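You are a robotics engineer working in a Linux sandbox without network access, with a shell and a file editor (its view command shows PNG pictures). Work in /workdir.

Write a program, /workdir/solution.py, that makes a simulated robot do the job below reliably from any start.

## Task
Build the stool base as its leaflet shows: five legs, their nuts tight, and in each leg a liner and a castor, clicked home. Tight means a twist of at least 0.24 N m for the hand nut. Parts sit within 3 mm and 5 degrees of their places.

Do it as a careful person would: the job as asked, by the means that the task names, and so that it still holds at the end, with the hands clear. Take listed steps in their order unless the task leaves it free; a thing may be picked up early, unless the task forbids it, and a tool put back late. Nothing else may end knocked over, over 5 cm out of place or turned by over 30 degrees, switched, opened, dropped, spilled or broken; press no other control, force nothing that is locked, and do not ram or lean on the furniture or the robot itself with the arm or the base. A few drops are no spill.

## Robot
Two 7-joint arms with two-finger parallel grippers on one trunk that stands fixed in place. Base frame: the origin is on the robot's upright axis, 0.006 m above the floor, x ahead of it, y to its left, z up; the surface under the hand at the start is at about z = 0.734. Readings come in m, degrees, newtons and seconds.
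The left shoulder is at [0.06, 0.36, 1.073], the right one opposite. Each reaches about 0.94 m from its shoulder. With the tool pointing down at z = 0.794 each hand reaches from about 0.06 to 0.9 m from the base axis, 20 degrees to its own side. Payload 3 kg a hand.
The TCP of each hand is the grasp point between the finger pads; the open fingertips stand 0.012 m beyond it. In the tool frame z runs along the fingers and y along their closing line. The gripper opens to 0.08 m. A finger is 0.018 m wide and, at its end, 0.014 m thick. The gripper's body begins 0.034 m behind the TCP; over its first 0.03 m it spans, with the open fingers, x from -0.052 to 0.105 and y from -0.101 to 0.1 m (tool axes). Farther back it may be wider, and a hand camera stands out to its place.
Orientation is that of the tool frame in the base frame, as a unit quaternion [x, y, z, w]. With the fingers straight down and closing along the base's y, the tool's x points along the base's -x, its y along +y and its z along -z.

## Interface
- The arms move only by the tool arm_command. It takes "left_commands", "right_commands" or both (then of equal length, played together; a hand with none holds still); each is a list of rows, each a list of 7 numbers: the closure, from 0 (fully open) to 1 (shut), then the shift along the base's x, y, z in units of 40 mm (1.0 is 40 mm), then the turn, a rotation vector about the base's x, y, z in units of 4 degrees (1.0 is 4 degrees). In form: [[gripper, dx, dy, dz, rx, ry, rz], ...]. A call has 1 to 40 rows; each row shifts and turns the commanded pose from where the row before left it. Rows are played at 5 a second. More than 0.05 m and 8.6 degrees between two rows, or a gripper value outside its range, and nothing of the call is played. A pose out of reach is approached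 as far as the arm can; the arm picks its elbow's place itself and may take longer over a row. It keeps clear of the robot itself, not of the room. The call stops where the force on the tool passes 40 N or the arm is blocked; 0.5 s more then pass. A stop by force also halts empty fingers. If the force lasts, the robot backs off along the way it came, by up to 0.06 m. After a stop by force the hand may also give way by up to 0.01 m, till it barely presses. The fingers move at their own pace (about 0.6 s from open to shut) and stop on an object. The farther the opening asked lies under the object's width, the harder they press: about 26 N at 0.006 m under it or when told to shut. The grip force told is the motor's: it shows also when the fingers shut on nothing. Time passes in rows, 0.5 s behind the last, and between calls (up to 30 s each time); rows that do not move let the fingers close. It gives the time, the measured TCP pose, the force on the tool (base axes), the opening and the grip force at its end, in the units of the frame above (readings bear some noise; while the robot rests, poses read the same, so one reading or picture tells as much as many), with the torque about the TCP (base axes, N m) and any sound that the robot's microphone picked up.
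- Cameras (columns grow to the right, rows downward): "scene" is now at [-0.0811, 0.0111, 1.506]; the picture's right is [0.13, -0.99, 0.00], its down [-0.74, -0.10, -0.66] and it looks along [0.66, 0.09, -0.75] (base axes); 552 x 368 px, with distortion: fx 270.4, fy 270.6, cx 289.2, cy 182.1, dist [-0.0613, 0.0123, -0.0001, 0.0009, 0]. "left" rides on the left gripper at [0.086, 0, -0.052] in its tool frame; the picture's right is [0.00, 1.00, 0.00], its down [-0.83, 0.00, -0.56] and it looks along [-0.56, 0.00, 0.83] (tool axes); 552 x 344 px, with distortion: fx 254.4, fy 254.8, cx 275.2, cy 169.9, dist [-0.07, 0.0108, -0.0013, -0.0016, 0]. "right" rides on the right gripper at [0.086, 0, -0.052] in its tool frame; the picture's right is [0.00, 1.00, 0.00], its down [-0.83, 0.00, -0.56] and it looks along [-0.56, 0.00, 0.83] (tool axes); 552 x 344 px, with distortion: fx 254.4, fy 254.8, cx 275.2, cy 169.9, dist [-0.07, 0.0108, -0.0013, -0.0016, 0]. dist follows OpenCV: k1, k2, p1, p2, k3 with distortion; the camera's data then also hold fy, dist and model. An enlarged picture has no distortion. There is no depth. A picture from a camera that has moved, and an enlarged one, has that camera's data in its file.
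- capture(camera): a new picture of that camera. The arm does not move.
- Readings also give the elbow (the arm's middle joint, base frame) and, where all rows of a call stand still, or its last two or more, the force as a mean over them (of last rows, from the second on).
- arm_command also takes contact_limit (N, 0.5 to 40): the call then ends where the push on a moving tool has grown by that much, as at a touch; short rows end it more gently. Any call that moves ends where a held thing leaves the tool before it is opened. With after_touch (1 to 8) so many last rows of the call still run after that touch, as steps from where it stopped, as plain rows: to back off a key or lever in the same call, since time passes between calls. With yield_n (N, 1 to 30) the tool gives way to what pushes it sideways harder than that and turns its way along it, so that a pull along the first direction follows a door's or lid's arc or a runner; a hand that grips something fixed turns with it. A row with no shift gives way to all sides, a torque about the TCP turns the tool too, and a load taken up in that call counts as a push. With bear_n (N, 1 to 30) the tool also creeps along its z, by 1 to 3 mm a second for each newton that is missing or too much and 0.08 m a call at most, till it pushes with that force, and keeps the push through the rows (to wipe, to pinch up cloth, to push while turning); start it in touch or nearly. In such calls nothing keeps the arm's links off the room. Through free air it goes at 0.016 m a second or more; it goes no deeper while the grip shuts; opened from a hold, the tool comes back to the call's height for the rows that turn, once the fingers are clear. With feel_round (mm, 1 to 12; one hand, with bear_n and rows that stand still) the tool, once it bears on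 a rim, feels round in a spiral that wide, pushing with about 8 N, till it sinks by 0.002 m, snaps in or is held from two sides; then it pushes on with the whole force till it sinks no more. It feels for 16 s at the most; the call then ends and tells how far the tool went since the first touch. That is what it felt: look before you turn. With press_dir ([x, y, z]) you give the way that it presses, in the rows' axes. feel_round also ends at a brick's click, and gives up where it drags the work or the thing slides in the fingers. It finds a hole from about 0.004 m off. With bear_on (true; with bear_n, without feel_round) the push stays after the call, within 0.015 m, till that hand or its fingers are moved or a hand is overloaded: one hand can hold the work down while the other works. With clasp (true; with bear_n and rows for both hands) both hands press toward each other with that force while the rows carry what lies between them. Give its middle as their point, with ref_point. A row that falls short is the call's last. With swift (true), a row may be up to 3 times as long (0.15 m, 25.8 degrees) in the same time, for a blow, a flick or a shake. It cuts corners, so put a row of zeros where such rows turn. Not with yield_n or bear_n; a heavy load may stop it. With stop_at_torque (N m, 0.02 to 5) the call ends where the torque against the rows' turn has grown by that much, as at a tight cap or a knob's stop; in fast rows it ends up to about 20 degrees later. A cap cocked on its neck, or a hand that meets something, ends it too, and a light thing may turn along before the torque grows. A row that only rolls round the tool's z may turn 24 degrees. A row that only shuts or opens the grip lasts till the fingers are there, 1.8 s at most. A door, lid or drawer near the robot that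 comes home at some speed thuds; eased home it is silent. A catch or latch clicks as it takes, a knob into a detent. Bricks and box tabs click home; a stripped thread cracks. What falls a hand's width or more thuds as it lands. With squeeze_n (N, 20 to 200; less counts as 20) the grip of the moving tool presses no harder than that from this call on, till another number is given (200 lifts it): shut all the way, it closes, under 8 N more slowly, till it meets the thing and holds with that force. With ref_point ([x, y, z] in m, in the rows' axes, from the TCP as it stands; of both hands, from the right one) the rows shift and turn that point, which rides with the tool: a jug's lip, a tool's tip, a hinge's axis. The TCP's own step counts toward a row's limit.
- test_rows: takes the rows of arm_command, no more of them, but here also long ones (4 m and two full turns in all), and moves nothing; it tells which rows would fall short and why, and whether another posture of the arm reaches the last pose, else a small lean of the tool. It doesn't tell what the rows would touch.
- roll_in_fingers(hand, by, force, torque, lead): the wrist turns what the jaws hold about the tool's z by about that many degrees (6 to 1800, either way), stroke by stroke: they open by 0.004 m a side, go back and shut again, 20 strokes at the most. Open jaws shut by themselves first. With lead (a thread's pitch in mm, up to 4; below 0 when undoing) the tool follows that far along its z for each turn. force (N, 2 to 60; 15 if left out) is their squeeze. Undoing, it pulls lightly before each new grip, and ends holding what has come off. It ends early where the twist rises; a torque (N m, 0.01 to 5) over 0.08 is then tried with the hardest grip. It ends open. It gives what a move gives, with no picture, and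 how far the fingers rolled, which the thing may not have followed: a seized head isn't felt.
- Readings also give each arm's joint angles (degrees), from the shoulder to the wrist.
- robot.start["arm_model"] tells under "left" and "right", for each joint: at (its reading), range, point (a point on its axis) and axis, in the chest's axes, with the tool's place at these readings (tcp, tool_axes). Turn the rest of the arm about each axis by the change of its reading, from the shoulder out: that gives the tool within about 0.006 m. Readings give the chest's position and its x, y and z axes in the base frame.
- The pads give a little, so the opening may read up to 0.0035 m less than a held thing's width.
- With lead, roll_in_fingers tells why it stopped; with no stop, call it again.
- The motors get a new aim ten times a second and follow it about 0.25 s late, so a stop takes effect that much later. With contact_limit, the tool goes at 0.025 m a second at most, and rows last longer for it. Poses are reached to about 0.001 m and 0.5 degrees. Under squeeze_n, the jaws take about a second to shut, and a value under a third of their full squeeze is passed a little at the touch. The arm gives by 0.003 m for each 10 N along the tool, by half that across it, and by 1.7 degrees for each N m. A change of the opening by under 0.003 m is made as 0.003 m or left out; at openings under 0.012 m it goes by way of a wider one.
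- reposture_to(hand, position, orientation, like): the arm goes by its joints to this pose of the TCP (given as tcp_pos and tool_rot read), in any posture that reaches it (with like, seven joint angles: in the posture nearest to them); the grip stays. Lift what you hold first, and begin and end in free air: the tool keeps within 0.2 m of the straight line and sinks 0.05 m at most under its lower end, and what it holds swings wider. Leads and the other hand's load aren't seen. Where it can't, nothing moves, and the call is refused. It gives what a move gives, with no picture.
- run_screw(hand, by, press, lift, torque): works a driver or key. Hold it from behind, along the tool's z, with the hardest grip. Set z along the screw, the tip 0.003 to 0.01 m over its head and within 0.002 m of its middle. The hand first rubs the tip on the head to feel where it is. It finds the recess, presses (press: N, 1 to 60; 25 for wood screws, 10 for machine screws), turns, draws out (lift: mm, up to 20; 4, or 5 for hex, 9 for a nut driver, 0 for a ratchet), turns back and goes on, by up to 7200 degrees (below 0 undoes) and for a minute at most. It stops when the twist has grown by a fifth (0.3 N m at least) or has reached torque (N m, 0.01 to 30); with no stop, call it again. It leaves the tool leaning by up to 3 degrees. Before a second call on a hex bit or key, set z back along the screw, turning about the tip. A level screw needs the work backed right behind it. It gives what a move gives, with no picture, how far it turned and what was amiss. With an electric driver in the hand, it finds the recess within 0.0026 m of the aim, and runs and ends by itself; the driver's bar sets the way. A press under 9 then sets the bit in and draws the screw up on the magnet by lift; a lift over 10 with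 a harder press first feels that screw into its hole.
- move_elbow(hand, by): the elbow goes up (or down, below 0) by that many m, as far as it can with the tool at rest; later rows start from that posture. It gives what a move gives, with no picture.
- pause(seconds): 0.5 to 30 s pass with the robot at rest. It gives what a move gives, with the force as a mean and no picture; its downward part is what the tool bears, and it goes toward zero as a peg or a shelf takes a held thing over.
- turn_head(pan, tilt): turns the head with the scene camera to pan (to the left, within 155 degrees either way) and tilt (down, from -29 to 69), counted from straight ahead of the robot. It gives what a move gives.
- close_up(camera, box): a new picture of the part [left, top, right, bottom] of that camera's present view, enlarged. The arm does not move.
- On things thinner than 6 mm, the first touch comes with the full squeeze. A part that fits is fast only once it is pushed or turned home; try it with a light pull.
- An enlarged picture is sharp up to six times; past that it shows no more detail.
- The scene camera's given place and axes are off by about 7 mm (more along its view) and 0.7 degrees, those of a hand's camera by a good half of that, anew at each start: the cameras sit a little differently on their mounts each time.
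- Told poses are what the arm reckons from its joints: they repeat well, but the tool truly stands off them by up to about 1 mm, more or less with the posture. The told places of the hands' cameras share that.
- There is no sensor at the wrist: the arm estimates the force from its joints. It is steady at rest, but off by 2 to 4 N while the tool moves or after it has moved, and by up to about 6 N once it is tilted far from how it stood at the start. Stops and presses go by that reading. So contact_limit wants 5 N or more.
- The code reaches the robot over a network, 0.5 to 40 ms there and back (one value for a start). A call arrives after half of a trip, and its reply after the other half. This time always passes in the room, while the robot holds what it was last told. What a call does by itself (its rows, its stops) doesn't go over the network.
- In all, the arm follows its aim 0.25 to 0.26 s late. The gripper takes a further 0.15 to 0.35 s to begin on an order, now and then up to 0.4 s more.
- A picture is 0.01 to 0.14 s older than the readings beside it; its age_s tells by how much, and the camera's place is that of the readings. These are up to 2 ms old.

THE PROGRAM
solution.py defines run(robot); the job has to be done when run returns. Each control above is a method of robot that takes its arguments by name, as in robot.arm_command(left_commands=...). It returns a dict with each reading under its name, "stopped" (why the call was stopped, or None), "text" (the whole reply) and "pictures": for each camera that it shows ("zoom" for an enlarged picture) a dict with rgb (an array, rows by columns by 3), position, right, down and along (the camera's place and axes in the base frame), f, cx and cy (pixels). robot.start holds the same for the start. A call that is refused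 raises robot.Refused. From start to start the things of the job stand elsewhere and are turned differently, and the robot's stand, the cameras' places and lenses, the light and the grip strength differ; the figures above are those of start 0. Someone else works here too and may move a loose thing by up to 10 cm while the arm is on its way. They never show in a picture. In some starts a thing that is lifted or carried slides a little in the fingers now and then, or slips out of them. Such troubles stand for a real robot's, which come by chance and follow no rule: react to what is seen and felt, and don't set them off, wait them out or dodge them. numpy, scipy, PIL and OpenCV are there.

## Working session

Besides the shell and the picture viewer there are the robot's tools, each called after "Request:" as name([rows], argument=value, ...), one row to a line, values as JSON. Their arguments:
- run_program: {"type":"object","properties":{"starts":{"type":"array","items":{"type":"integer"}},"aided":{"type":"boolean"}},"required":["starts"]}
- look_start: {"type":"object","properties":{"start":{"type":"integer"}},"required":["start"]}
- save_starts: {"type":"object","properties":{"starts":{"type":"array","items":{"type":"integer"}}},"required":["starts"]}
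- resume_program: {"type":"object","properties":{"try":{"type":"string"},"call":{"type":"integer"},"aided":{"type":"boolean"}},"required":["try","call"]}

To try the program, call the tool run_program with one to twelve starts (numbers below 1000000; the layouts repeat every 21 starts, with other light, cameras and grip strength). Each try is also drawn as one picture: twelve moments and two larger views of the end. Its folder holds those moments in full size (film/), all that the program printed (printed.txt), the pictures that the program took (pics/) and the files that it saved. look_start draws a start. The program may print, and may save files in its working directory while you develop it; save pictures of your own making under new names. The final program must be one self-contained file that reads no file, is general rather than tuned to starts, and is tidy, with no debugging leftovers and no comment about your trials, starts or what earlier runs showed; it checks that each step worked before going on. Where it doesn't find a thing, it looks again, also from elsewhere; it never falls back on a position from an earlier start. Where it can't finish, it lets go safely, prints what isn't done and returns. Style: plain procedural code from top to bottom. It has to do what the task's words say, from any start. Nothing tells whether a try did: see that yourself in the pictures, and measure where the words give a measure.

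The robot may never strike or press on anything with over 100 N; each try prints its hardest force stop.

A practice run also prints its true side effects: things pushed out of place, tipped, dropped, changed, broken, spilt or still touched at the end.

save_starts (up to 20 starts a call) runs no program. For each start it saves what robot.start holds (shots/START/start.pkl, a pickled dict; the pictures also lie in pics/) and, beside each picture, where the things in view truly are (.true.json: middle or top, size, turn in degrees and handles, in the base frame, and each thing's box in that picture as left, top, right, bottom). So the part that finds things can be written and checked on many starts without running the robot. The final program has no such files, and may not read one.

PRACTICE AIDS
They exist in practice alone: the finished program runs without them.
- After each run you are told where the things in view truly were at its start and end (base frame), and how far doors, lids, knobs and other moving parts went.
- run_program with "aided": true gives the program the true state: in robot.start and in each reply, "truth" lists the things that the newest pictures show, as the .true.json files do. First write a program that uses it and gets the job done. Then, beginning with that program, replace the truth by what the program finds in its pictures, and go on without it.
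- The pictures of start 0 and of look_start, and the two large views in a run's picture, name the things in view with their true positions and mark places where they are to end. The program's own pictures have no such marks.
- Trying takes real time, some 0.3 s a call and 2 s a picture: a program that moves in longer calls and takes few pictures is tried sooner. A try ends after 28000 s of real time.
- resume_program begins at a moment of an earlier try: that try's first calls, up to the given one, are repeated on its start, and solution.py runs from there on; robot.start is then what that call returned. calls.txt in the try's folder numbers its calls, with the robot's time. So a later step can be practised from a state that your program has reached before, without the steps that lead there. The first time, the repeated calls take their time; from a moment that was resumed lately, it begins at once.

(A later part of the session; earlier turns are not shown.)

```bash
cd /workdir; cat src/s1_shapes.py src/s4_arm.py src/s5_seats.py
```

```text
"""Builds the stool base: five legs, then five hand nuts, five liners and five castors.

The hub and the parts are found by fitting their shapes to the edges in the pictures. For each
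seat the program looks over the table, plans a grasp that suits both the part and the seat (by way
of a free spot where no single grasp does), measures the part in the hand, and feels it home.

Poses are 4 x 4 matrices in the base frame, lengths are in m and angles in degrees.
"""
from functools import lru_cache
from itertools import islice, product

import cv2
import numpy as np
from numpy.linalg import inv, norm
from scipy.spatial.transform import Rotation

HANDS = ("left", "right")
STEPS = ("leg", "nut", "liner", "castor")
UP = np.array([0.0, 0.0, 1.0])

READINGS = {}   # the robot's latest readings
ARMS = {}       # for each hand: its kinematics, its commanded pose and what it holds
CAMERAS = {}    # for each camera: its lens, its mount and the error of that mount
THINGS = []     # all that lies on the table: kind, pose and, once fitted, the number of its seat
FAILED = []     # tool poses at which something went wrong; later plans shun them
SWEEPS = []     # the views taken in search of missing parts; later ones come from other sides
DECOYS = []     # what looked like a part, but was none at a close look


# ---------------------------------------------------------------- geometry

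def frame(x=0.0, y=0.0, z=0.0, roll=0.0, pitch=0.0, yaw=0.0):
    pose = np.eye(4)
    pose[:3, :3] = Rotation.from_euler("xyz", [roll, pitch, yaw], degrees=True).as_matrix()
    pose[:3, 3] = x, y, z
    return pose


def shifted(pose, shift):
    pose = pose.copy()
    pose[..., :3, 3] += shift
    return pose


def moved(pose, twist):
    """The pose shifted by twist[:3] and turned about its origin by twist[3:] (radians)."""
    pose = shifted(pose, twist[:3])
    pose[:3, :3] = Rotation.from_rotvec(twist[3:]).as_matrix() @ pose[:3, :3]
    return pose


def twist_to(start, end):
    turn = Rotation.from_matrix(end[..., :3, :3] @ np.swapaxes(start[..., :3, :3], -1, -2))
    return np.concatenate([end[..., :3, 3] - start[..., :3, 3], turn.as_rotvec()], -1)


def apply(pose, points):
    points = np.asarray(points, float)
    origin = pose[..., None, :3, 3] if points.ndim > 1 else pose[..., :3, 3]
    return points @ np.swapaxes(pose[..., :3, :3], -1, -2) + origin


def unit(vectors):
    return vectors / np.maximum(norm(vectors, axis=-1, keepdims=True), 1e-12)


def heading(vector):
    return np.degrees(np.arctan2(vector[..., 1], vector[..., 0]))


def box(pose, x, y, z):
    return pose, (x / 2, y / 2, z / 2, 0, 0)


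def rod(pose, radius, length, bevel=0.0):
    return pose, (radius, radius, length / 2, 1, bevel)


def pack(solids):
    """Boxes and rods as two arrays: frames, and rows of (half sizes, is round, bevel)."""
    return np.array([s[0] for s in solids]).reshape(-1, 4, 4), np.array([s[1] for s in solids]).reshape(-1, 5)


def placed(pose, solids):
    return [(pose @ place, size) for place, size in solids]


def distance(points, solids, limit=0.03):
    """How far each point is from the nearest solid, up to the limit; below zero inside."""
    flat = points.reshape(-1, 3)
    nearest, low, high = np.full(len(flat), limit), flat.min(0), flat.max(0)
    for place, (x, y, z, is_round, bevel) in solids:
        span = np.abs(place[:3, :3]) @ (x, y, z) + limit
        if (place[:3, 3] + span < low).any() or (place[:3, 3] - span > high).any():
            continue
        near = np.flatnonzero(flat[:, 2] < place[2, 3] + span[2])
        local = np.abs((flat[near] - place[:3, 3]) @ place[:3, :3]).T
        if is_round:
            over = np.array([np.hypot(local[0], local[1]) - x, local[2] - z]) + bevel
        else:
            over = local - [[x], [y], [z]]
        nearest[near] = np.minimum(nearest[near], norm(over.clip(0), axis=0) + over.max(0).clip(None, 0) - bevel)
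    return nearest.reshape(points.shape[:-1])


def hidden(points, eye, solids, grow):
    """Which points the solids, grown by that much, hide from the eye."""
    frames, sizes = pack(solids)
    half = (sizes[:, :3] - 0.3 * sizes[:, 4:] + grow)[:, None]
    start = (points - frames[:, None, :3, 3]) @ frames[:, :3, :3]
    ray = (eye - points) @ frames[:, :3, :3] + 1e-12
    enter = ((-np.sign(ray) * half - start) / ray).max(-1)
    leave = ((np.sign(ray) * half - start) / ray).min(-1)
    flat = (ray[..., :2] ** 2).sum(-1)
    middle = -(start * ray)[..., :2].sum(-1) / flat
    chord = middle ** 2 - ((start[..., :2] ** 2).sum(-1) - half[..., 0] ** 2) / flat
    chord = np.where(sizes[:, 3:4] > 0, np.sqrt(np.maximum(chord, 0)), np.inf)
    return (np.maximum(enter, middle - chord).clip(0, 1) < np.minimum(leave, middle + chord).clip(0, 1)).any(0)


def circle(pose, radius, pitch=0.002):
    """Points and tangents along a circle."""
    angle = np.linspace(0, 2 * np.pi, max(12, int(2 * np.pi * radius / pitch)), endpoint=False)
    radial = np.c_[np.cos(angle), np.sin(angle), 0 * angle]
    return np.c_[apply(pose, radius * radial), np.cross(UP, radial) @ pose[:3, :3].T]


def line(a, b, pitch=0.002):
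    """Points and tangents along a straight edge."""
    count = max(1, int(norm(b - a) / pitch))
    return np.c_[a + (b - a) * (np.arange(count)[:, None] + 0.5) / count, np.tile(unit(b - a), (count, 1))]


def sharp_edges(solids, pitch):
    edges = [np.zeros((0, 6))]
    for place, (x, y, z, is_round, bevel) in solids:
        if not is_round:
            corners = apply(place, list(product((-x, x), (-y, y), (-z, z))))
            edges += [line(corners[i], corners[i | b], pitch) for i in range(8) for b in (1, 2, 4) if not i & b]
        elif not bevel:
            edges += [circle(place @ frame(z=end), x, pitch) for end in (-z, z)]
    return np.vstack(edges)


def skin(solids, pitch):
    """Points spread over the surfaces of the solids."""
    points = []
    for place, (x, y, z, is_round, _) in solids:
        grid = np.array(list(product(*(np.linspace(-1, 1, int(2 * h / pitch) + 2 + is_round) for h in (x, y, z)))))
        grid = grid[np.abs(grid).max(1) == 1]
        if is_round:
            grid[:, :2] = unit(grid[:, :2]) * np.abs(grid[:, :2]).max(1, keepdims=True)
        points.append(apply(place, grid * (x, y, z)))
    return np.vstack(points)


# ---------------------------------------------------------------- the kit

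def shape(solids, marks=(), pitch=0.002, plain=True, **facts):
    """A thing's solids and its edges: those of the solids (if plain) and the marks, such as holes."""
    drawn = solids if plain else []
    return dict(solids=solids, rods=[s for s in drawn if s[1][3]], pitch=pitch,
                edges=np.vstack([sharp_edges(drawn, pitch), *marks]), **facts)


def leg_edges():
    """The top's edges only: the sides mirror the board and hardly show."""
    corners = np.array([(64, 15.3, 9), (-98, 15.3, 9), (-98, -15.3, 9), (64, -15.3, 9)]) / 1000
    return [line(a, b, pitch) for a, b, pitch in zip(corners, corners[1:], (0.003, 0.0015, 0.003))] + [
        circle(frame(0.08, 0, 0.012), 0.0179, 0.0015), circle(frame(0.08, 0, 0.012), 0.0087, 0.001),
        circle(frame(-0.08, 0, 0.009), 0.0049, 0.001)]


def nut_edges():
    rim = [apply(frame(yaw=22.5 * i), (0.0139 if i % 2 else 0.0161, 0, 0)) for i in range(17)]
    edges = [line(corner - 0.0085 * UP, corner + 0.0085 * UP, 0.005) for corner in rim[:16:2]]
    for z in (-0.0085, 0.0085):
        edges += [line(a + z * UP, b + z * UP) for a, b in zip(rim, rim[1:])] + [circle(frame(z=z), 0.0041, 0.001)]
    return edges


def pad_edges():
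    """Where the dark pads of the open fingers end, in the tool frame."""
    ends = np.array([[(9, 49.2, -3), (9, 49.2, 8)], [(9, 40, 9.8), (9, 48, 9.8)], [(7, 49.2, -4.5), (-7, 49.2, -4.5)]])
    return [line(*(pair * (0.001, side, 0.001)), 0.0001) for pair in ends for side in (-0.001, 0.001)]


# The jig's and the hub's origins lie on the hub's axis in the board's top, x away from the robot.
SPOKES = [frame(yaw=180 + 72 * k) for k in range(5)]
TABLE_Z = -0.012

# For the parts: the nose is the point that enters first, and it is home so deep below the seat's mouth.
# Higher than rim over its home it may still catch on an edge, and is pressed with no more than its touch (N).
# Rest is the origin's usual height over what it lies on, shade the range of its brightness against
# its surroundings, and least the score that a fit of it has to reach.
SHAPES = {
    "jig": shape(
        [box(frame(-0.015, -0.02, -0.006), 0.45, 0.92, 0.012), box(frame(-0.051, 0.3425, 0.012), 0.362, 0.175, 0.024)]
        + [box(spoke @ frame(0.205, 0, 0.012), 0.04, 0.04, 0.024) for spoke in SPOKES], pitch=0.008),
    "hub": shape(
        [rod(frame(z=0.02), 0.0798, 0.008), rod(frame(z=0.0341), 0.031, 0.0202)]
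        + [rod(spoke @ frame(0.055, 0, 0.042), 0.004, 0.036, 0.001) for spoke in SPOKES],
        [circle(frame(z=0.0442), 0.0246)], radius=0.085, grain=0.003),
    "pads": shape([], pad_edges(), radius=0.06),
    "leg": shape(
        [box(frame(-0.0155, 0, -0.0015), 0.166, 0.032, 0.021), rod(frame(0.08), 0.0183, 0.024)], leg_edges(),
        plain=False, radius=0.1, grain=0.0025, nose=(-0.08, 0, -0.012), depth=0.036, rim=0.006, touch=3.5,
        rest=0.012, shade=(0, 9), least=0.4),
    "nut": shape(
        [rod(frame(), 0.0139, 0.017)], nut_edges(), plain=False,
        radius=0.018, grain=0.0016, nose=(0, 0, -0.0085), depth=0.0065, rim=0.0035, touch=3.5,
        rest=0.0085, shade=(0, 0.85), least=0.42),
    "liner": shape(
        [rod(frame(), 0.013, 0.008), rod(frame(z=-0.012), 0.008, 0.016)],
        [circle(frame(z=z), 0.0056, 0.001) for z in (0.004, -0.02)],
        pitch=0.001, radius=0.021, grain=0.0016, nose=(0, 0, -0.02), depth=0.016, rim=0.013, touch=6.5,
        rest=0.006, shade=(0.85, 9), least=0.6),
    "castor": shape(
        [rod(frame(y=y, roll=90), 0.025, 0.013, 0.0028) for y in (-0.0157, 0.0157)]
        + [rod(frame(roll=90), 0.0214, 0.0154), rod(frame(-0.013, 0, -0.0155), 0.0092, 0.031),
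           rod(frame(-0.013, 0, -0.0414), 0.0052, 0.0208, 0.001)],
        [circle(frame(y=y, roll=90), 0.0159) for y in (-0.0224, 0.0224)],
        radius=0.055, grain=0.002, nose=(-0.013, 0, -0.0518), depth=0.0208, rim=0.008, touch=5,
        rest=0.025, shade=(0, 1.1), least=0.35),
}


def hand_solids(opening):
    """The gripper in its tool frame: the two fingers' tips and shafts, then body, camera and wrist."""
    sides = (-1, 1)
    return ([box(frame(0, s * (opening / 2 + 0.007), 0.002), 0.018, 0.014, 0.02) for s in sides]
            + [box(frame(0, s * (opening / 2 + 0.0135), -0.019, roll=s * 25), 0.02, 0.014, 0.032) for s in sides]
            + [box(frame(z=-0.044), 0.044, 0.202, 0.02), box(frame(z=-0.08), 0.064, 0.202, 0.052),
               box(frame(-0.0415, 0, -0.063), 0.023, 0.034, 0.038),
               box(frame(0.093, 0, -0.065, pitch=-34), 0.025, 0.042, 0.027),
               box(frame(0.058, 0, -0.085, pitch=-15), 0.06, 0.03, 0.02),
               rod(frame(z=-0.18), 0.046, 0.15), rod(frame(z=-0.13), 0.08, 0.04)])


def solids_of(things):
    return [solid for thing in things for solid in placed(thing["pose"], SHAPES[thing["kind"]]["solids"])]


def obstacles(*spared):
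    """The solids of the room (table, leaflets, side bench) and of all things but these."""
    room = [box(frame(z=TABLE_Z - 0.1), 2, 3, 0.2), box(frame(0.42, 0, 0.1), 0.2, 3, 0.36),
            box(frame(0, -0.85, 0), 0.8, 0.6, 0.24)]
    return placed(the("jig")["pose"], room) + solids_of(others(*spared))


def others(*things):
    return [thing for thing in THINGS if not any(thing is t for t in things)]


def the(kind, seat=None):
    return next((t for t in THINGS if t["kind"] == kind and t.get("seat") == seat), None)


def loose(*kinds):
    return [t for t in THINGS if t["kind"] in kinds and t.get("seat") is None]


def spot(thing):
    return thing["pose"][:3, 3]


# ---------------------------------------------------------------- the arms

class Setback(Exception):
    """A step did not work; the job goes on from a fresh look."""


def note(reply):
    """Keeps the readings, counts the clicks heard and lets what is held follow its hand."""
    heard = [text for text in reply["text"].splitlines() if text.startswith("heard")]
    READINGS.update(reply, clicks=READINGS.get("clicks", 0) + any("snap" in text or "click" in text for text in heard))
    for hand, arm in ARMS.items():
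        if arm.get("load"):
            arm["load"]["pose"] = tool(hand) @ arm["hold"]
    return reply


def tool(hand):
    pose = frame(*READINGS[hand + "_tcp_pos"])
    pose[:3, :3] = Rotation.from_quat(READINGS[hand + "_tool_rot"]).as_matrix()
    return pose


def joints(hand):
    return np.array(READINGS[hand + "_joint angles"], float)


def opening(hand):
    return READINGS[hand + "_opening"]


def read_start(start):
    note(start)
    CAMERAS["scene"] = dict(lens=start["pictures"]["scene"], error=np.eye(4))
    for hand in HANDS:
        arm = ARMS[hand] = {key: np.array(value, float) for key, value in start["arm_model"][hand].items()}
        arm["point"] += start["chest position"]
        arm["rest"] = frame(*arm["tcp"] + start["chest position"])
        arm["rest"][:3, :3] = Rotation.from_matrix(arm["tool_axes"].T).as_matrix()
        arm["sense"] = np.sign(arm["axis"][6] @ arm["rest"][:3, 2])
        arm.update(aim=tool(hand), closure=0.0, load=None, parked=False)
        lens = start["pictures"][hand]
        CAMERAS[hand] = dict(lens=lens, error=np.eye(4), mount=inv(tool(hand)) @ camera_pose(lens))


def forward(hand, angles):
    """The tool's poses and the arm's Jacobians (a row for each joint) at these postures."""
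    arm = ARMS[hand]
    poses, points, axes = np.tile(np.eye(4), (len(angles), 1, 1)), [], []
    for axis, point, turn in zip(unit(arm["axis"]), arm["point"], np.radians(angles - arm["at"]).T[..., None, None]):
        points.append(apply(poses, point))
        axes.append(poses[:, :3, :3] @ axis)
        skew = np.cross(np.eye(3), axis)
        poses[:, :3, :3] = poses[:, :3, :3] @ (np.eye(3) + np.sin(turn) * skew + (1 - np.cos(turn)) * (skew @ skew))
        poses[:, :3, 3] = points[-1] - poses[:, :3, :3] @ point
    poses, points, axes = poses @ arm["rest"], np.stack(points, 1), np.stack(axes, 1)
    return poses, np.concatenate([np.cross(axes, poses[:, None, :3, 3] - points), axes], 2)


def postures(hand, targets):
    """Elbow-up joint angles for tool poses, and how strained they are: infinitely, if out of reach."""
    arm = ARMS[hand]
    low, high = np.array([[-120, -60, -80, 30, -140, -20, -999], [120, 95, 80, 158, 140, 140, 999]])
    angles = np.tile([0.0, 25, 0, 110, 0, 50, -45], (len(targets), 1))
    angles[:, 0] = heading(apply(targets, (0, 0, -0.2)) - arm["point"][0]) * arm["axis"][0, 2]
    poses, jacobians = forward(hand, angles)
    angles[:, 6] += np.degrees((twist_to(poses, targets) * jacobians[:, 6])[:, 3:].sum(1))
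    weights, swivel = np.array([1, 1, 1, 0.25, 0.25, 0.25, 0.02]), np.tile(np.eye(7)[:, 2:3], (len(targets), 1, 1))
    for _ in range(25):
        poses, jacobians = forward(hand, angles)
        error = np.c_[twist_to(poses, targets), -np.radians(angles[:, 2])] * weights
        slopes = np.concatenate([jacobians, swivel], 2) * weights
        normal = slopes @ slopes.swapaxes(1, 2) + (1e-5 + 0.2 * (error ** 2).sum(1))[:, None, None] * np.eye(7)
        angles = (angles + np.degrees(np.linalg.solve(normal, slopes @ error[..., None])[..., 0])).clip(low, high)
    angles[:, 6] = (angles[:, 6] + 225) % 360 - 225
    beyond = np.c_[(55 - angles[:, 3]) / 15, (angles[:, 3] - 145) / 12, (20 - angles[:, 5]) / 25,
                   (np.abs(angles[:, 4]) - 50) / 70, (np.abs(angles[:, 6] + 45) - 135) / 20]
    reached = (norm(error[:, :6], axis=1) < 0.0005) & (np.abs(angles[:, 6] + 45) < 159)
    return angles, np.where(reached, (beyond.clip(0) ** 2).sum(1), np.inf)


def upright(x=0.0, y=0.0, z=0.0, yaw=0.0):
    """The tool pointing down; at yaw 0 its camera is on the robot's side."""
    return frame(x, y, z, pitch=180, yaw=yaw)


def check_load(hand):
    """A part that has left the fingers will first be looked for straight below."""
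    part = ARMS[hand]["load"]
    if part and (opening(hand) < 0.004 or "left the tool" in str(READINGS["stopped"])):
        fall = np.arange(0, -0.5, -0.002)[:, None] * UP
        landed = distance(spot(part) + fall, obstacles(part)) < SHAPES[part["kind"]]["rest"]
        part.update(pose=shifted(part["pose"], fall[landed.argmax()]), seat=None, sure=False)
        ARMS[hand]["load"] = None
        raise Setback(f"the {part['kind']} has slipped out of the fingers")


def play(robot, hand, steps, **options):
    """Plays twists as rows and keeps track of the commanded pose."""
    arm = ARMS[hand]
    rows = [np.r_[arm["closure"], step[:3] / 0.04, np.degrees(step[3:]) / 4].tolist() for step in steps]
    reply = note(robot.arm_command(**{hand + "_commands": rows}, **options))
    for step in steps:
        arm["aim"] = moved(arm["aim"], step)
    if reply["stopped"] or "out of reach" in reply["text"]:
        arm["aim"] = tool(hand)
    check_load(hand)
    return reply


def glide(robot, hand, target, stride=0.015, **options):
    """Goes straight to the pose. Tells whether it got there without being stopped."""
    twist = twist_to(ARMS[hand]["aim"], target)
    count = min(40, 1 + int(max(norm(twist[:3]) / stride, np.degrees(norm(twist[3:])) / 5)))
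    return not play(robot, hand, [twist / count] * count, **options)["stopped"]


def trim(robot, hand, target):
    """Takes out what the arm's friction has left of a move through free air."""
    for _ in range(4):
        error = twist_to(tool(hand), target)
        if norm(error[:3] * (1, 1, 0.5)) < 0.0003 or norm(error[:3]) > 0.005:
            break
        play(robot, hand, [error * (0.8, 0.8, 0.8, 0.5, 0.5, 0.5)])


def jaws(robot, hand, width, **options):
    ARMS[hand]["closure"] = float(np.clip(1 - width / 0.08, 0, 1))
    play(robot, hand, [np.zeros(6)], **options)


def swing(robot, hand, angles, splits=2):
    """Goes to the posture by the joints; a way that is refused is gone in halves."""
    pose = forward(hand, angles[None])[0][0]
    try:
        reply = note(robot.reposture_to(hand=hand, position=pose[:3, 3].tolist(), like=angles.tolist(),
                                        orientation=Rotation.from_matrix(pose[:3, :3]).as_quat().tolist()))
    except robot.Refused as refusal:
        if not splits:
            raise Setback(f"the {hand} arm has no way there ({refusal})")
        for stop in (joints(hand) + angles) / 2, angles:
            swing(robot, hand, stop, splits - 1)
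        return
    ARMS[hand]["aim"] = tool(hand) if reply["stopped"] else pose
    check_load(hand)
    if reply["stopped"]:
        raise Setback(f"the {hand} arm was stopped on its way")


def travel(robot, hand, target):
    """Takes the hand and its load through free air to the pose, by way of raised postures where needed."""
    arm = ARMS[hand]
    (end,), (strain,) = postures(hand, target[None])
    if strain == np.inf:
        raise Setback(f"a pose is out of the {hand} arm's reach")
    start, route, widest = joints(hand), [end], -1
    points = skin(hand_solids(opening(hand)), 0.015)
    if arm["load"]:
        points = np.vstack([points, skin(placed(arm["hold"], SHAPES[arm["load"]["kind"]]["solids"]), 0.008)])
    routes = [route]
    for lift in np.outer((8, 16, 26), np.eye(7)[1]):
        routes += [[(start + end) / 2 - lift, end], [start - lift, end], [end - lift, end],
                   [start - lift, end - lift, end]]
    for stops in sorted(routes, key=len) if the("jig") else []:
        path = np.vstack([np.linspace(a, b, 30) for a, b in zip([start] + stops, stops)])
        poses = forward(hand, path)[0]
        gaps = distance(apply(poses, points), obstacles(arm["load"]), 0.04).min(1)
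        gone = np.minimum(np.abs(path - start).max(1), np.abs(path - end).max(1))
        spare = (gaps - np.minimum(0.03, min(gaps[0], gaps[-1], 0.012) - 0.001 + 0.001 * gone)).min()
        if spare > widest:
            route, widest = stops, spare
        if spare >= 0:
            break
    arm["parked"] = False
    for stop in route:
        swing(robot, hand, stop)


def park(robot, *hands):
    """Takes these arms out of the way and out of the head's sight."""
    for hand in hands:
        if not ARMS[hand]["parked"]:
            yaw = -42 if hand == "right" else 42
            travel(robot, hand, upright(0.35, np.copysign(0.62, yaw), 1.1, yaw))
            ARMS[hand]["parked"] = True


def take_turn(robot, hand):
    park(robot, *(other for other in HANDS if other != hand))


def look(robot, camera, point, radius):
    """An enlarged view of a ball of that radius."""
    lens = CAMERAS[camera]["lens"]
    told = camera_pose(lens) if camera == "scene" else tool(camera) @ CAMERAS[camera]["mount"]
    local = apply(inv(told @ CAMERAS[camera]["error"]), point)
    slant, size = local[:2] / local[2], np.array(lens["rgb"].shape[1::-1])
    middle = lens["f"] * slant * (1 + lens["dist"][0] * slant @ slant) + (lens["cx"], lens["cy"])
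    half = size / 2 * np.clip(2 * radius * lens["f"] * norm(local) / local[2] ** 2 / size[1], 1 / 6, 1)
    middle = middle.clip(half, size - half)
    reply = robot.close_up(camera=camera, box=np.rint(np.r_[middle - half, middle + half]).astype(int).tolist())
    screens = [] if camera == "scene" else placed(tool(camera), hand_solids(opening(camera))[:5])
    return dict(make_view(camera, reply["pictures"]["zoom"], screens), target=point)



# ---------------------------------------------------------------- the seats

def base_of(kind, seat):
    """The thing that takes such a part."""
    return the({"liner": "leg", "castor": "liner"}[kind], seat) if kind in ("liner", "castor") else the("hub")


def mouth(kind, seat):
    """Where the part's nose enters: the top of the stud, of the leg's socket or of the liner."""
    spoke, base = the("hub")["pose"] @ SPOKES[seat], base_of(kind, seat)
    if kind in ("leg", "nut"):
        return spoke @ frame(0.055, 0, 0.06)
    if base is None:
        return spoke @ frame(0.215, 0, 0.048 if kind == "liner" else 0.056)
    return frame(*apply(base["pose"], (0.08, 0, 0.012) if kind == "liner" else (0, 0, 0.004)))


def home(kind, seat, yaw=0):
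    return mouth(kind, seat) @ frame(z=-SHAPES[kind]["depth"], yaw=yaw) @ inv(frame(*SHAPES[kind]["nose"]))


def homes(kind, seat):
    return np.array([home(kind, seat, yaw) for yaw in ([0] if kind == "leg" else range(0, 360, 15))])


def proud(part, seat):
    """How far the part's nose is from its home, as a vector."""
    nose = SHAPES[part["kind"]]["nose"]
    return apply(part["pose"], nose) - apply(home(part["kind"], seat), nose)


def seat_of(part):
    """The number of the seat that the part has entered and sits straight in, if any."""
    kind = part["kind"]
    for seat in range(5):
        off = proud(part, seat)
        askew = kind == "leg" and norm(spot(part) - home(kind, seat)[:3, 3]) > 0.0025 and not the("nut", seat)
        if (base_of(kind, seat) and norm(off[:2]) < 0.005 and -0.012 < off[2] < SHAPES[kind]["depth"] - 0.003
                and part["pose"][2, 2] > 0.98 and not askew):
            return seat
    return None


def room_for(kind, *seats):
    """The solids of the parts to come, whichever way they will face."""
    return solids_of([dict(kind=kind, pose=pose) for seat in seats for pose in homes(kind, seat)[::6]])
```

```bash
cd /workdir; cat src/s6_survey.py src/s7_plan.py
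```

```text
# ---------------------------------------------------------------- keeping track of the table

AREAS = [(x, y, 0.02) for y in (0.42, 0.12, -0.3) for x in (-0.13, 0.13)]
FREE = (0.01, 0.01, 0.01, 10, 10, 10)
NEAR = (0.004, 0.004, 0.004, 10, 10, 10)
LEVEL = (0.01, 0.01, 0.01, 0.01, 0.01, 10)


def find_jig(robot):
    """Finds the hub on its jig, and with it how the cameras really sit."""
    park(robot, *HANDS)
    pan, tilt = READINGS["head pan, tilt"]
    for turn in (0, 25, -25):
        if turn:
            note(robot.turn_head(pan=pan + turn, tilt=tilt))
            CAMERAS["scene"]["lens"] = robot.capture(camera="scene")["pictures"]["scene"]
        view = look(robot, "scene", apply(camera_pose(CAMERAS["scene"]["lens"]), UP), 1)
        hub = find_hub(view, on_level(view, view["centre"][None], 0.75)[0], 0.3, attitudes("hub", False))
        views = [look(robot, "scene", spot(hub) + 0.03 * UP, 0.09)]
        hub = find_hub(views[0], spot(hub), 0.05, attitudes("hub", False))
        if hub["score"] > 0.35:
            break
    else:
        raise Setback("the hub is nowhere to be seen")
    middle, pads = spot(hub) + 0.035 * UP, []
    tiles = [look(robot, "scene", area, 0.16) for area in apply(hub["pose"], AREAS)]
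    for hand in HANDS:
        take_turn(robot, hand)
        ahead = frame(*middle, yaw=heading(middle - ARMS[hand]["point"][0]))
        for back, side, z, yaw, lean in ((0.1, -0.05, 0.13, 70, 10), (0.12, 0, 0.1, 0, 0), (0.12, 0, 0.16, 0, 22),
                                         (0.1, 0.05, 0.13, -70, 10), (0.07, 0, 0.12, 180, 30)):
            poses = np.array([ahead @ frame(-back, side, z, pitch=8 * i - lean) @ upright(yaw=yaw) for i in range(6)])
            travel(robot, hand, poses[np.argmin(postures(hand, poses)[1] + range(6))])
            views.append(look(robot, hand, middle, 0.085))
        pads.append(dict(kind="pads", pose=tool(hand), only_in=dict(look(robot, hand, middle, 1), screens=[])))
    THINGS[:] = hub, dict(hub, kind="jig")
    fit_cameras(views, tiles + [pad["only_in"] for pad in pads], pads)


def look_closely(robot, point, radius, spared=None, seen_from=()):
    """A view from a hand's camera, with a free line of sight and from another side than before."""
    poses = np.array([frame(*point, pitch=lean, yaw=toward) @ upright(yaw=yaw) @ frame(0.02, 0, -0.07 - 0.7 * radius)
                      for lean, toward in [(0, 0), *product((20, 40), range(0, 360, 45))] for yaw in range(0, 360, 30)])
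    solids = obstacles(spared)
    unknown = placed(the("jig")["pose"], [box(frame(), 2, 3, 0.13)])
    points = skin(hand_solids(0.08), 0.025)
    for _ in range(5):
        near = distance(apply(poses, points), solids + unknown).min(1) < 0.025
        poses[near] = poses[near] @ frame(0.01, 0, -0.02)
    poses, choices = poses[~near], []
    eyes = (poses @ CAMERAS["left"]["mount"])[:, :3, 3]
    covered = np.mean([hidden(eyes, point + 0.4 * radius * spoke[:3, 0] + 0.005 * UP, solids, 0) for spoke in SPOKES], 0)
    cost = 4 * covered + 3 * (1 + poses[:, 2, 2]) + 10 * (unit(eyes - point)[:, 2] - 0.8) ** 2
    for view in seen_from:
        cost += 10 * np.maximum(unit(eyes - point) @ unit(eye_of(view)[:3, 3] - point) - 0.65, 0)
    for hand in HANDS:
        angles, strain = postures(hand, poses)
        choices.append(cost + 0.5 * strain + np.abs(angles - joints(hand)).max(1) / 150 + ARMS[hand]["parked"])
    side, best = cheapest(np.array(choices))
    take_turn(robot, HANDS[side])
    travel(robot, HANDS[side], poses[best])
    return look(robot, HANDS[side], point, radius)


def cheapest(costs):
    return np.unravel_index(costs.argmin(), costs.shape)


def find_stem(castor, views):
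    """A castor whose wheels stand over a hole has its stem hidden in it; any other shows it."""
    holes = [apply(the("jig")["pose"], (-0.2053 + 0.076 * i, 0.399, 0.024)) for i in range(5)]
    for hole in holes + [spot(t) + 0.004 * UP for t in THINGS if t["kind"] == "liner"]:
        for ahead in np.outer((1, -1), np.cross(castor["pose"][:3, 1], UP)):
            if norm(spot(castor) - hole - 0.013 * ahead - 0.032 * UP) < 0.007 and norm(ahead) > 0.97:
                castor["pose"] = frame(*spot(castor), yaw=heading(ahead))
                return
    sweep_stem(castor, views, others(castor), obstacles(castor))
    fit([castor], views, FREE, others(castor), (0.002, 0.001, 0.001))


def inspect(robot, part):
    """Measures the part from two sides. One that isn't there is struck off the list."""
    kind, around, views, before = part["kind"], others(part), [], dict(part)
    for _ in range(2):
        views.append(look_closely(robot, spot(part), SHAPES[kind]["radius"] + 0.02, part, views))
    guesses = [dict(part)] + [locate(kind, view, spot(part), 0.025, around) for view in views]
    guesses += [dict(guess, pose=guess["pose"] @ frame(yaw=yaw))
                for guess in guesses for yaw in {"leg": [180], "nut": [15, 30]}.get(kind, [])]
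    for guess in guesses:
        fit([guess], views, FREE, around, (0.007, 0.005, 0.003, 0.002, 0.001, 0.001))
    part.update(max(guesses, key=evidence))
    if kind == "nut" and part["pose"][2, 2] < 0:
        part["pose"] = part["pose"] @ frame(roll=180)
    if kind == "castor":
        find_stem(part, views)
    elif part["pose"][2, 2] > 0.96:
        level = dict(part, pose=frame(*spot(part), yaw=heading(part["pose"][:3, 0])))
        fit([level], views, LEVEL, around, (0.003, 0.002, 0.001, 0.001))
        if level["score"] > part["score"] - 0.04:
            part.update(level)
    expected = "sure" in before and norm(spot(part) - spot(before)) < 0.005
    part.update(sure=True, seat=seat_of(part))
    if part["score"] < SHAPES[kind]["least"] * (0.7 if expected else 1) or not has_room(part):
        THINGS[:] = around
        DECOYS.append(before)


def has_room(part):
    """Whether no other part lies where this one is thought to."""
    return distance(spot(part)[None], solids_of(parts(others(part))))[0] > 0.7 * SHAPES[part["kind"]]["rest"] - 0.002


def parts(things):
    return [thing for thing in things if thing["kind"] in STEPS]


def missing(kind):
    return 5 - sum(thing["kind"] == kind for thing in THINGS)


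def off_centre(view, point):
    return np.abs(2 * project(view, point) / view["image"].shape[1::-1] - 1).max()


def promise(find):
    """How likely the find is a part: less so where close looks have found none."""
    letdowns = sum(decoy["kind"] == find["kind"] and norm(spot(decoy) - spot(find)) < 0.025 for decoy in DECOYS)
    return (find["score"] - 0.24) * np.sqrt(find["seen"]) / 2 ** letdowns


def sightings(kind, view):
    """The places where this view shows something like such a part and no part is known, the likeliest first."""
    jig, eye, solids, known = the("jig")["pose"], eye_of(view)[:3, 3], obstacles(), solids_of(parts(THINGS))
    match, places = search(kind, view, frame(*view["target"]), 0.26, attitudes(kind, False))
    best = match.max(0) * in_picture(view, project(view, places))
    is_peak = (best == cv2.dilate(best, np.ones((25, 25)))) & (best > 0.13)
    for point in places[is_peak][np.argsort(-best[is_peak])]:
        ray = point + np.arange(0.06, -0.04, -0.002)[:, None] * (eye - point) / (eye - point)[2]
        point = ray[np.argmax(distance(ray - SHAPES[kind]["rest"] * UP, solids) < 0)]
        x, y, _ = apply(inv(jig), point)
        if (abs(x) < 0.31 and -0.475 < y < 0.8 and looks_right(view, kind, point)
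                and not hidden(point[None], eye, known + view["screens"], 0)[0]):
            yield point


def candidates(kind, views):
    """What may be the missing parts of this kind, the likeliest first."""
    finds = []
    for view in views:
        for point in islice(sightings(kind, view), missing(kind) + 4):
            finds.append(locate(kind, view, point, 0.012, THINGS, attitudes(kind, kind != "leg"), 4, NEAR))
            fit(finds[-1:], [other for other in views if off_centre(other, point) < 1], NEAR, THINGS)
    return [find for find in finds if find["score"] > 0.7 * SHAPES[kind]["least"]]


def survey(robot):
    """Checks that the loose parts lie where they did, and looks for the missing: with the head, then the hands."""
    park(robot, *HANDS)
    areas = apply(the("jig")["pose"], AREAS)
    views = [look(robot, "scene", area, 0.16) for area in areas]
    for part in loose(*STEPS):
        seen = dict(part)
        fit([seen], [min(views, key=lambda view: off_centre(view, spot(part)))], (0.001, 0.001, 0.001, 1, 1, 1),
            others(part))
        part["sure"] &= seen["score"] > 0.25 and norm(spot(seen) - spot(part)) < 0.005
    for part in parts(THINGS):
        if not part["sure"]:
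            inspect(robot, part)
    for with_hands in (False, True):
        if with_hands and any(map(missing, STEPS)):
            for area, tile in zip(areas, views[:]):
                SWEEPS.append(look_closely(robot, area, 0.2, None, [tile] + SWEEPS[-len(areas)::-len(areas)][:2]))
                views.append(SWEEPS[-1])
        for kind in filter(missing, ("leg", "castor", "liner", "nut")):
            finds = candidates(kind, views)
            for _ in range(missing(kind) + 4):
                finds = sorted(filter(has_room, finds), key=promise)
                if finds and missing(kind):
                    THINGS.append(finds.pop())
                    inspect(robot, THINGS[-1])


# ---------------------------------------------------------------- planning the grasps

# Ways to come at a grip: turned about the tool's x (the closing fingers set the part right), with a gap, at a cost.
APPROACHES = [(frame(), 0.006, 0), (frame(), 0.0025, 1.5), (frame(roll=15), 0.006, 3), (frame(roll=-15), 0.006, 3)]


def tips_at(place, tilt):
    """The frame of a grip that leans by tilt and whose fingers end at the place."""
    side = np.copysign(0.009, tilt)
    return place @ frame(side * (1 - abs(tilt) / 45) ** 2, pitch=tilt) @ frame(-side, 0, 0.012)


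def grip_frames(kind):
    """Where the part can be gripped: frames (y across the fingers, z toward the wrist), widths and costs."""
    if kind == "leg":
        return [(tips_at(frame(x, 0, -0.009), tilt), 0.032, (x / 0.07) ** 2)
                for x in np.linspace(-0.06, 0.045, 8) for tilt in range(-50, 51, 10)]
    if kind == "castor":
        faces = [(frame(x, pitch=pitch) @ frame(z=back), 0.0448, 80 * back)
                 for x, back in ((-0.013, 0), (0, 0), (0, 0.012)) for pitch in range(0, 360, 10)]
        leans = [(0, quarter + lean) for quarter in range(0, 360, 90) for lean in (30, 38, 45, 52, 60)]
        leans += [(side * 0.0157, side * lean) for side in (-1, 1) for lean in range(0, 181, 15)]
        return faces + [(frame(y=y, pitch=pitch) @ frame(pitch=lean, yaw=90), 0.05, 0.3)
                        for y, lean in leans for pitch in range(0, 180, 15)]
    bottom, width, yaws = ((0.0065, 0.0303, np.arange(22.5, 360, 45)) if kind == "nut"
                           else (0.0026, 0.0255, range(0, 360, 15)))
    ends = [(tips_at(frame(roll=roll, yaw=yaw) @ frame(z=-bottom), tilt), width, 0)
            for roll in (0, 180) for yaw in yaws for tilt in (0, 10, 20, 30, 38, 45, 52)]
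    return ends + [(frame(pitch=tilt, yaw=yaw) @ frame(z=0.005), width, 0) for yaw in yaws for tilt in (70, 90, 110)]


@lru_cache(maxsize=None)
def grips(kind):
    """The tool's poses in the part's frame, the widths, and the costs of carrying and of fitting the part so."""
    model = SHAPES[kind]
    found = [(place @ upright(yaw=yaw), width, cost) for place, width, cost in grip_frames(kind) for yaw in (0, 180)]
    poses, widths, costs = (np.array(column, float) for column in zip(*found))
    for width in set(widths):
        same = np.flatnonzero(widths == width)
        gaps = distance(apply(inv(poses[same]), skin(model["solids"], 0.005)), hand_solids(width + 0.008)).min(1)
        costs[same[gaps < 0.002]] = np.inf
    poses, widths, costs = poses[costs < np.inf], widths[costs < np.inf], costs[costs < np.inf]
    eyes = poses @ CAMERAS["left"]["mount"]
    sight = apply(inv(eyes), model["nose"] + 0.021 * UP * (kind == "leg"))
    unseen = np.abs(sight[:, 1]) > 0.55 * sight[:, 2]
    if kind == "castor":
        unseen |= hidden(eyes[:, :3, 3], np.array(model["nose"]), model["solids"][:4], 0)
    lever = norm((poses[:, :3, 3] - model["nose"])[:, :2], axis=1)
    return poses, widths, costs, 5.0 * unseen + {"castor": 100 * lever, "leg": (lever / 0.065) ** 4}.get(kind, 0)


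def way_out(pose):
    """The steepest way off a part that passes between the open fingers."""
    closing = pose[..., :3, 1]
    return unit(UP - closing * closing[..., 2:])


def stand_off(pose):
    return shifted(pose, 0.045 * way_out(pose) - 0.04 * pose[..., :3, 2])


@lru_cache(maxsize=None)
def hand_skin(width):
    solids = hand_solids(width)
    return skin(solids[:2], 0.005), skin(solids[2:4], 0.007), skin(solids[4:9], 0.016), skin(solids[9:], 0.03)


def effort(poses, widths, solids):
    """What it costs each hand to work at these tool poses: infinitely much where it can't."""
    shape, widths, poses = poses.shape[:-2], np.broadcast_to(widths, poses.shape[:-2]).ravel(), poses.reshape(-1, 4, 4)
    lean, slant = np.degrees(np.arccos(-poses[:, 2, 2].clip(-1, 1))), np.abs(poses[:, 2, 1])
    costs = np.tile(np.where((lean < 62) & (slant < 0.55), (lean / 50) ** 1.3 + 2 * slant, np.inf), (2, 1))
    for failed in FAILED:
        costs += 2 * np.exp(-(norm((poses - failed)[:, :3] * (1.5, 1.5, 1.5, 30), axis=(1, 2))) ** 2)
    for (side, hand), targets in product(enumerate(HANDS), (poses, stand_off(poses))):
        stretch = norm(targets[:, :3, 3] - ARMS[hand]["point"][0], axis=1)
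        costs[side] += np.where(stretch < 1.02, np.maximum(stretch - 0.7, 0), np.inf)
        open_ = costs[side] < np.inf
        if open_.any():
            costs[side, open_] += postures(hand, targets[open_])[1] / 2
    for width in set(widths):
        for points, (least, ample) in zip(hand_skin(width), ((-0.0005, 0.001), (0.001, 0.006), *[(0.007, 0.02)] * 2)):
            open_ = (costs.min(0) < np.inf) & (widths == width)
            if open_.any():
                gaps = distance(apply(poses[open_], points), solids, ample).min(1)
                costs[:, open_] += np.where(gaps < least, np.inf, (ample - gaps) / (ample - least))
    return costs.reshape(2, *shape)


def picking(part, to_come=()):
    """For each hand and grip: the cost of picking the part up, and the best approach."""
    poses, widths, costs, _ = grips(part["kind"])
    solids = obstacles(part) + list(to_come)
    ways = np.array([effort(part["pose"] @ poses @ turn, widths + 2 * gap, solids) + costs + extra
                     for turn, gap, extra in APPROACHES[:4 if part["kind"] in ("leg", "castor") else 2]])
    return ways.min(0), ways.argmin(0)


def setting(part, goals, wanted):
    """For each hand, goal and wanted grip: the cost of having the part there."""
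    poses, widths, _, _ = grips(part["kind"])
    costs = np.full((2, len(goals), len(poses)), np.inf)
    costs[..., wanted] = effort(goals[:, None] @ poses[wanted], widths[wanted] + 0.012, obstacles(part))
    return costs


def resting_places(part):
    """Free spots where the part is in no leg's way. For each, the poses in which it may lie there."""
    jig, kind = the("jig"), part["kind"]
    rests = {"leg": [frame(z=0.012)], "nut": [frame(z=0.0085)], "liner": [frame(z=0.02), frame(z=0.013, pitch=90)],
             "castor": [frame(z=0.0224, roll=90), frame(z=0.0224, roll=-90)]}[kind]
    grid = [*product(np.arange(-0.19, 0.15, 0.015), np.arange(-0.4, 0.22, 0.015), [0]),
            *product(np.arange(-0.22, -0.13, 0.02), np.arange(0.52, 0.68, 0.02), [TABLE_Z])]
    points = apply(jig["pose"], grid)
    solids = solids_of([jig])[1:] + solids_of(others(part, jig)) + room_for("leg", *range(5)) + room_for("castor", *range(5))
    room = distance(points + 0.024 * UP, solids, 0.09)
    room -= 0.03 * norm(points - spot(jig) + (0.15, 0, 0), axis=1)
    body, places = skin(SHAPES[kind]["solids"], 0.01), []
    while room.max() > 0.03 and len(places) < 8:
        point = points[room.argmax()]
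        room[norm(points - point, axis=1) < 0.11] = 0
        poses = np.array([frame(*point, yaw=yaw) @ rest for rest in rests for yaw in range(0, 360, 30)])
        places.append(poses[distance(apply(poses, body), solids).min(1) > 0.014])
    return [poses for poses in places if len(poses)]


def plan_direct(part, seat, picks):
    """The cheapest way to take the part to its seat in one go."""
    goals = homes(part["kind"], seat)
    costs = picks + setting(part, goals, picks.min(0) < np.inf).min(1) + grips(part["kind"])[3]
    side, grip = cheapest(costs)
    return dict(cost=costs.min(), side=side, grip=grip, seat=seat, goals=goals)


def plan_halt(part, picks, finishes, seats):
    """The cheapest halt, on a free spot or in one of these seats, from which a finishing grip can be had."""
    kind, best = part["kind"], dict(cost=np.inf)
    wanted = (picks.min(0) < picks.min() + 3) | (finishes.min(0) < finishes.min() + 3)
    for seat, goals in [(None, poses) for poses in resting_places(part)] + [(s, homes(kind, s)[::2]) for s in seats]:
        there = setting(part, goals, wanted)
        first = there + picks[:, None] + (0 if seat is None else 1 + grips(kind)[3])
        costs = 1.5 + first + (there + finishes[:, None]).min((0, 2)).clip(None, 20)[:, None]
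        side, goal, grip = cheapest(costs)
        if costs.min() < best["cost"]:
            best = dict(cost=costs.min(), side=side, grip=grip, seat=seat, goals=goals[goal:goal + 1])
    return best


def in_the_way(kind, seat, margin):
    """The loose parts within the margin of the room for this one, and those that it would shut in."""
    room, found = room_for(kind, seat), []
    for part in loose(*STEPS):
        gap = distance(skin(solids_of([part]), 0.005) + 0.01 * UP * (kind == "leg"), room, 0.1).min()
        may_be_shut_in = gap < 0.1 and kind in ("leg", "castor") and not part.get("halted")
        if gap < margin or may_be_shut_in and picking(part, room)[0].min() > picking(part)[0].min() + 4:
            found.append(part)
    return found


def plan(kind, seat, margin):
    """The next move toward having such a part in the seat. What is in its way goes first."""
    blockers = in_the_way(kind, seat, margin)
    clearing = [part["kind"] for part in blockers] not in ([], [kind])
    moves, options = [], [(part, *picking(part)) for part in blockers or loose(kind)]
    options = sorted((option for option in options if option[1].min() < np.inf), key=lambda option: option[1].min())
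    for halting, (part, picks, approaches) in product((True,) if clearing else (False, True), options):
        if halting and min([move["cost"] for move in moves], default=np.inf) < 7:
            break
        if halting:
            _, _, carrying, fitting = grips(part["kind"])
            finishes, spare = np.tile(carrying + fitting, (2, 1)), []
            if not clearing:
                finishes += setting(part, homes(kind, seat), fitting < np.inf).min(1)
                spare = [s for s in range(5) if kind in ("leg", "castor") and base_of(kind, s) and not the(kind, s)
                         and s != seat and all(other is part for other in in_the_way(kind, s, margin))]
            move = plan_halt(part, picks, finishes, spare) if finishes.min() < np.inf else dict(cost=np.inf)
        else:
            move = plan_direct(part, seat, picks)
        if move["cost"] < np.inf:
            moves.append(dict(move, part=part, approach=APPROACHES[approaches[move["side"], move["grip"]]]))
    if not moves:
        raise Setback(f"no way was found to bring a {kind} there")
    return min(moves, key=lambda move: move["cost"])
```

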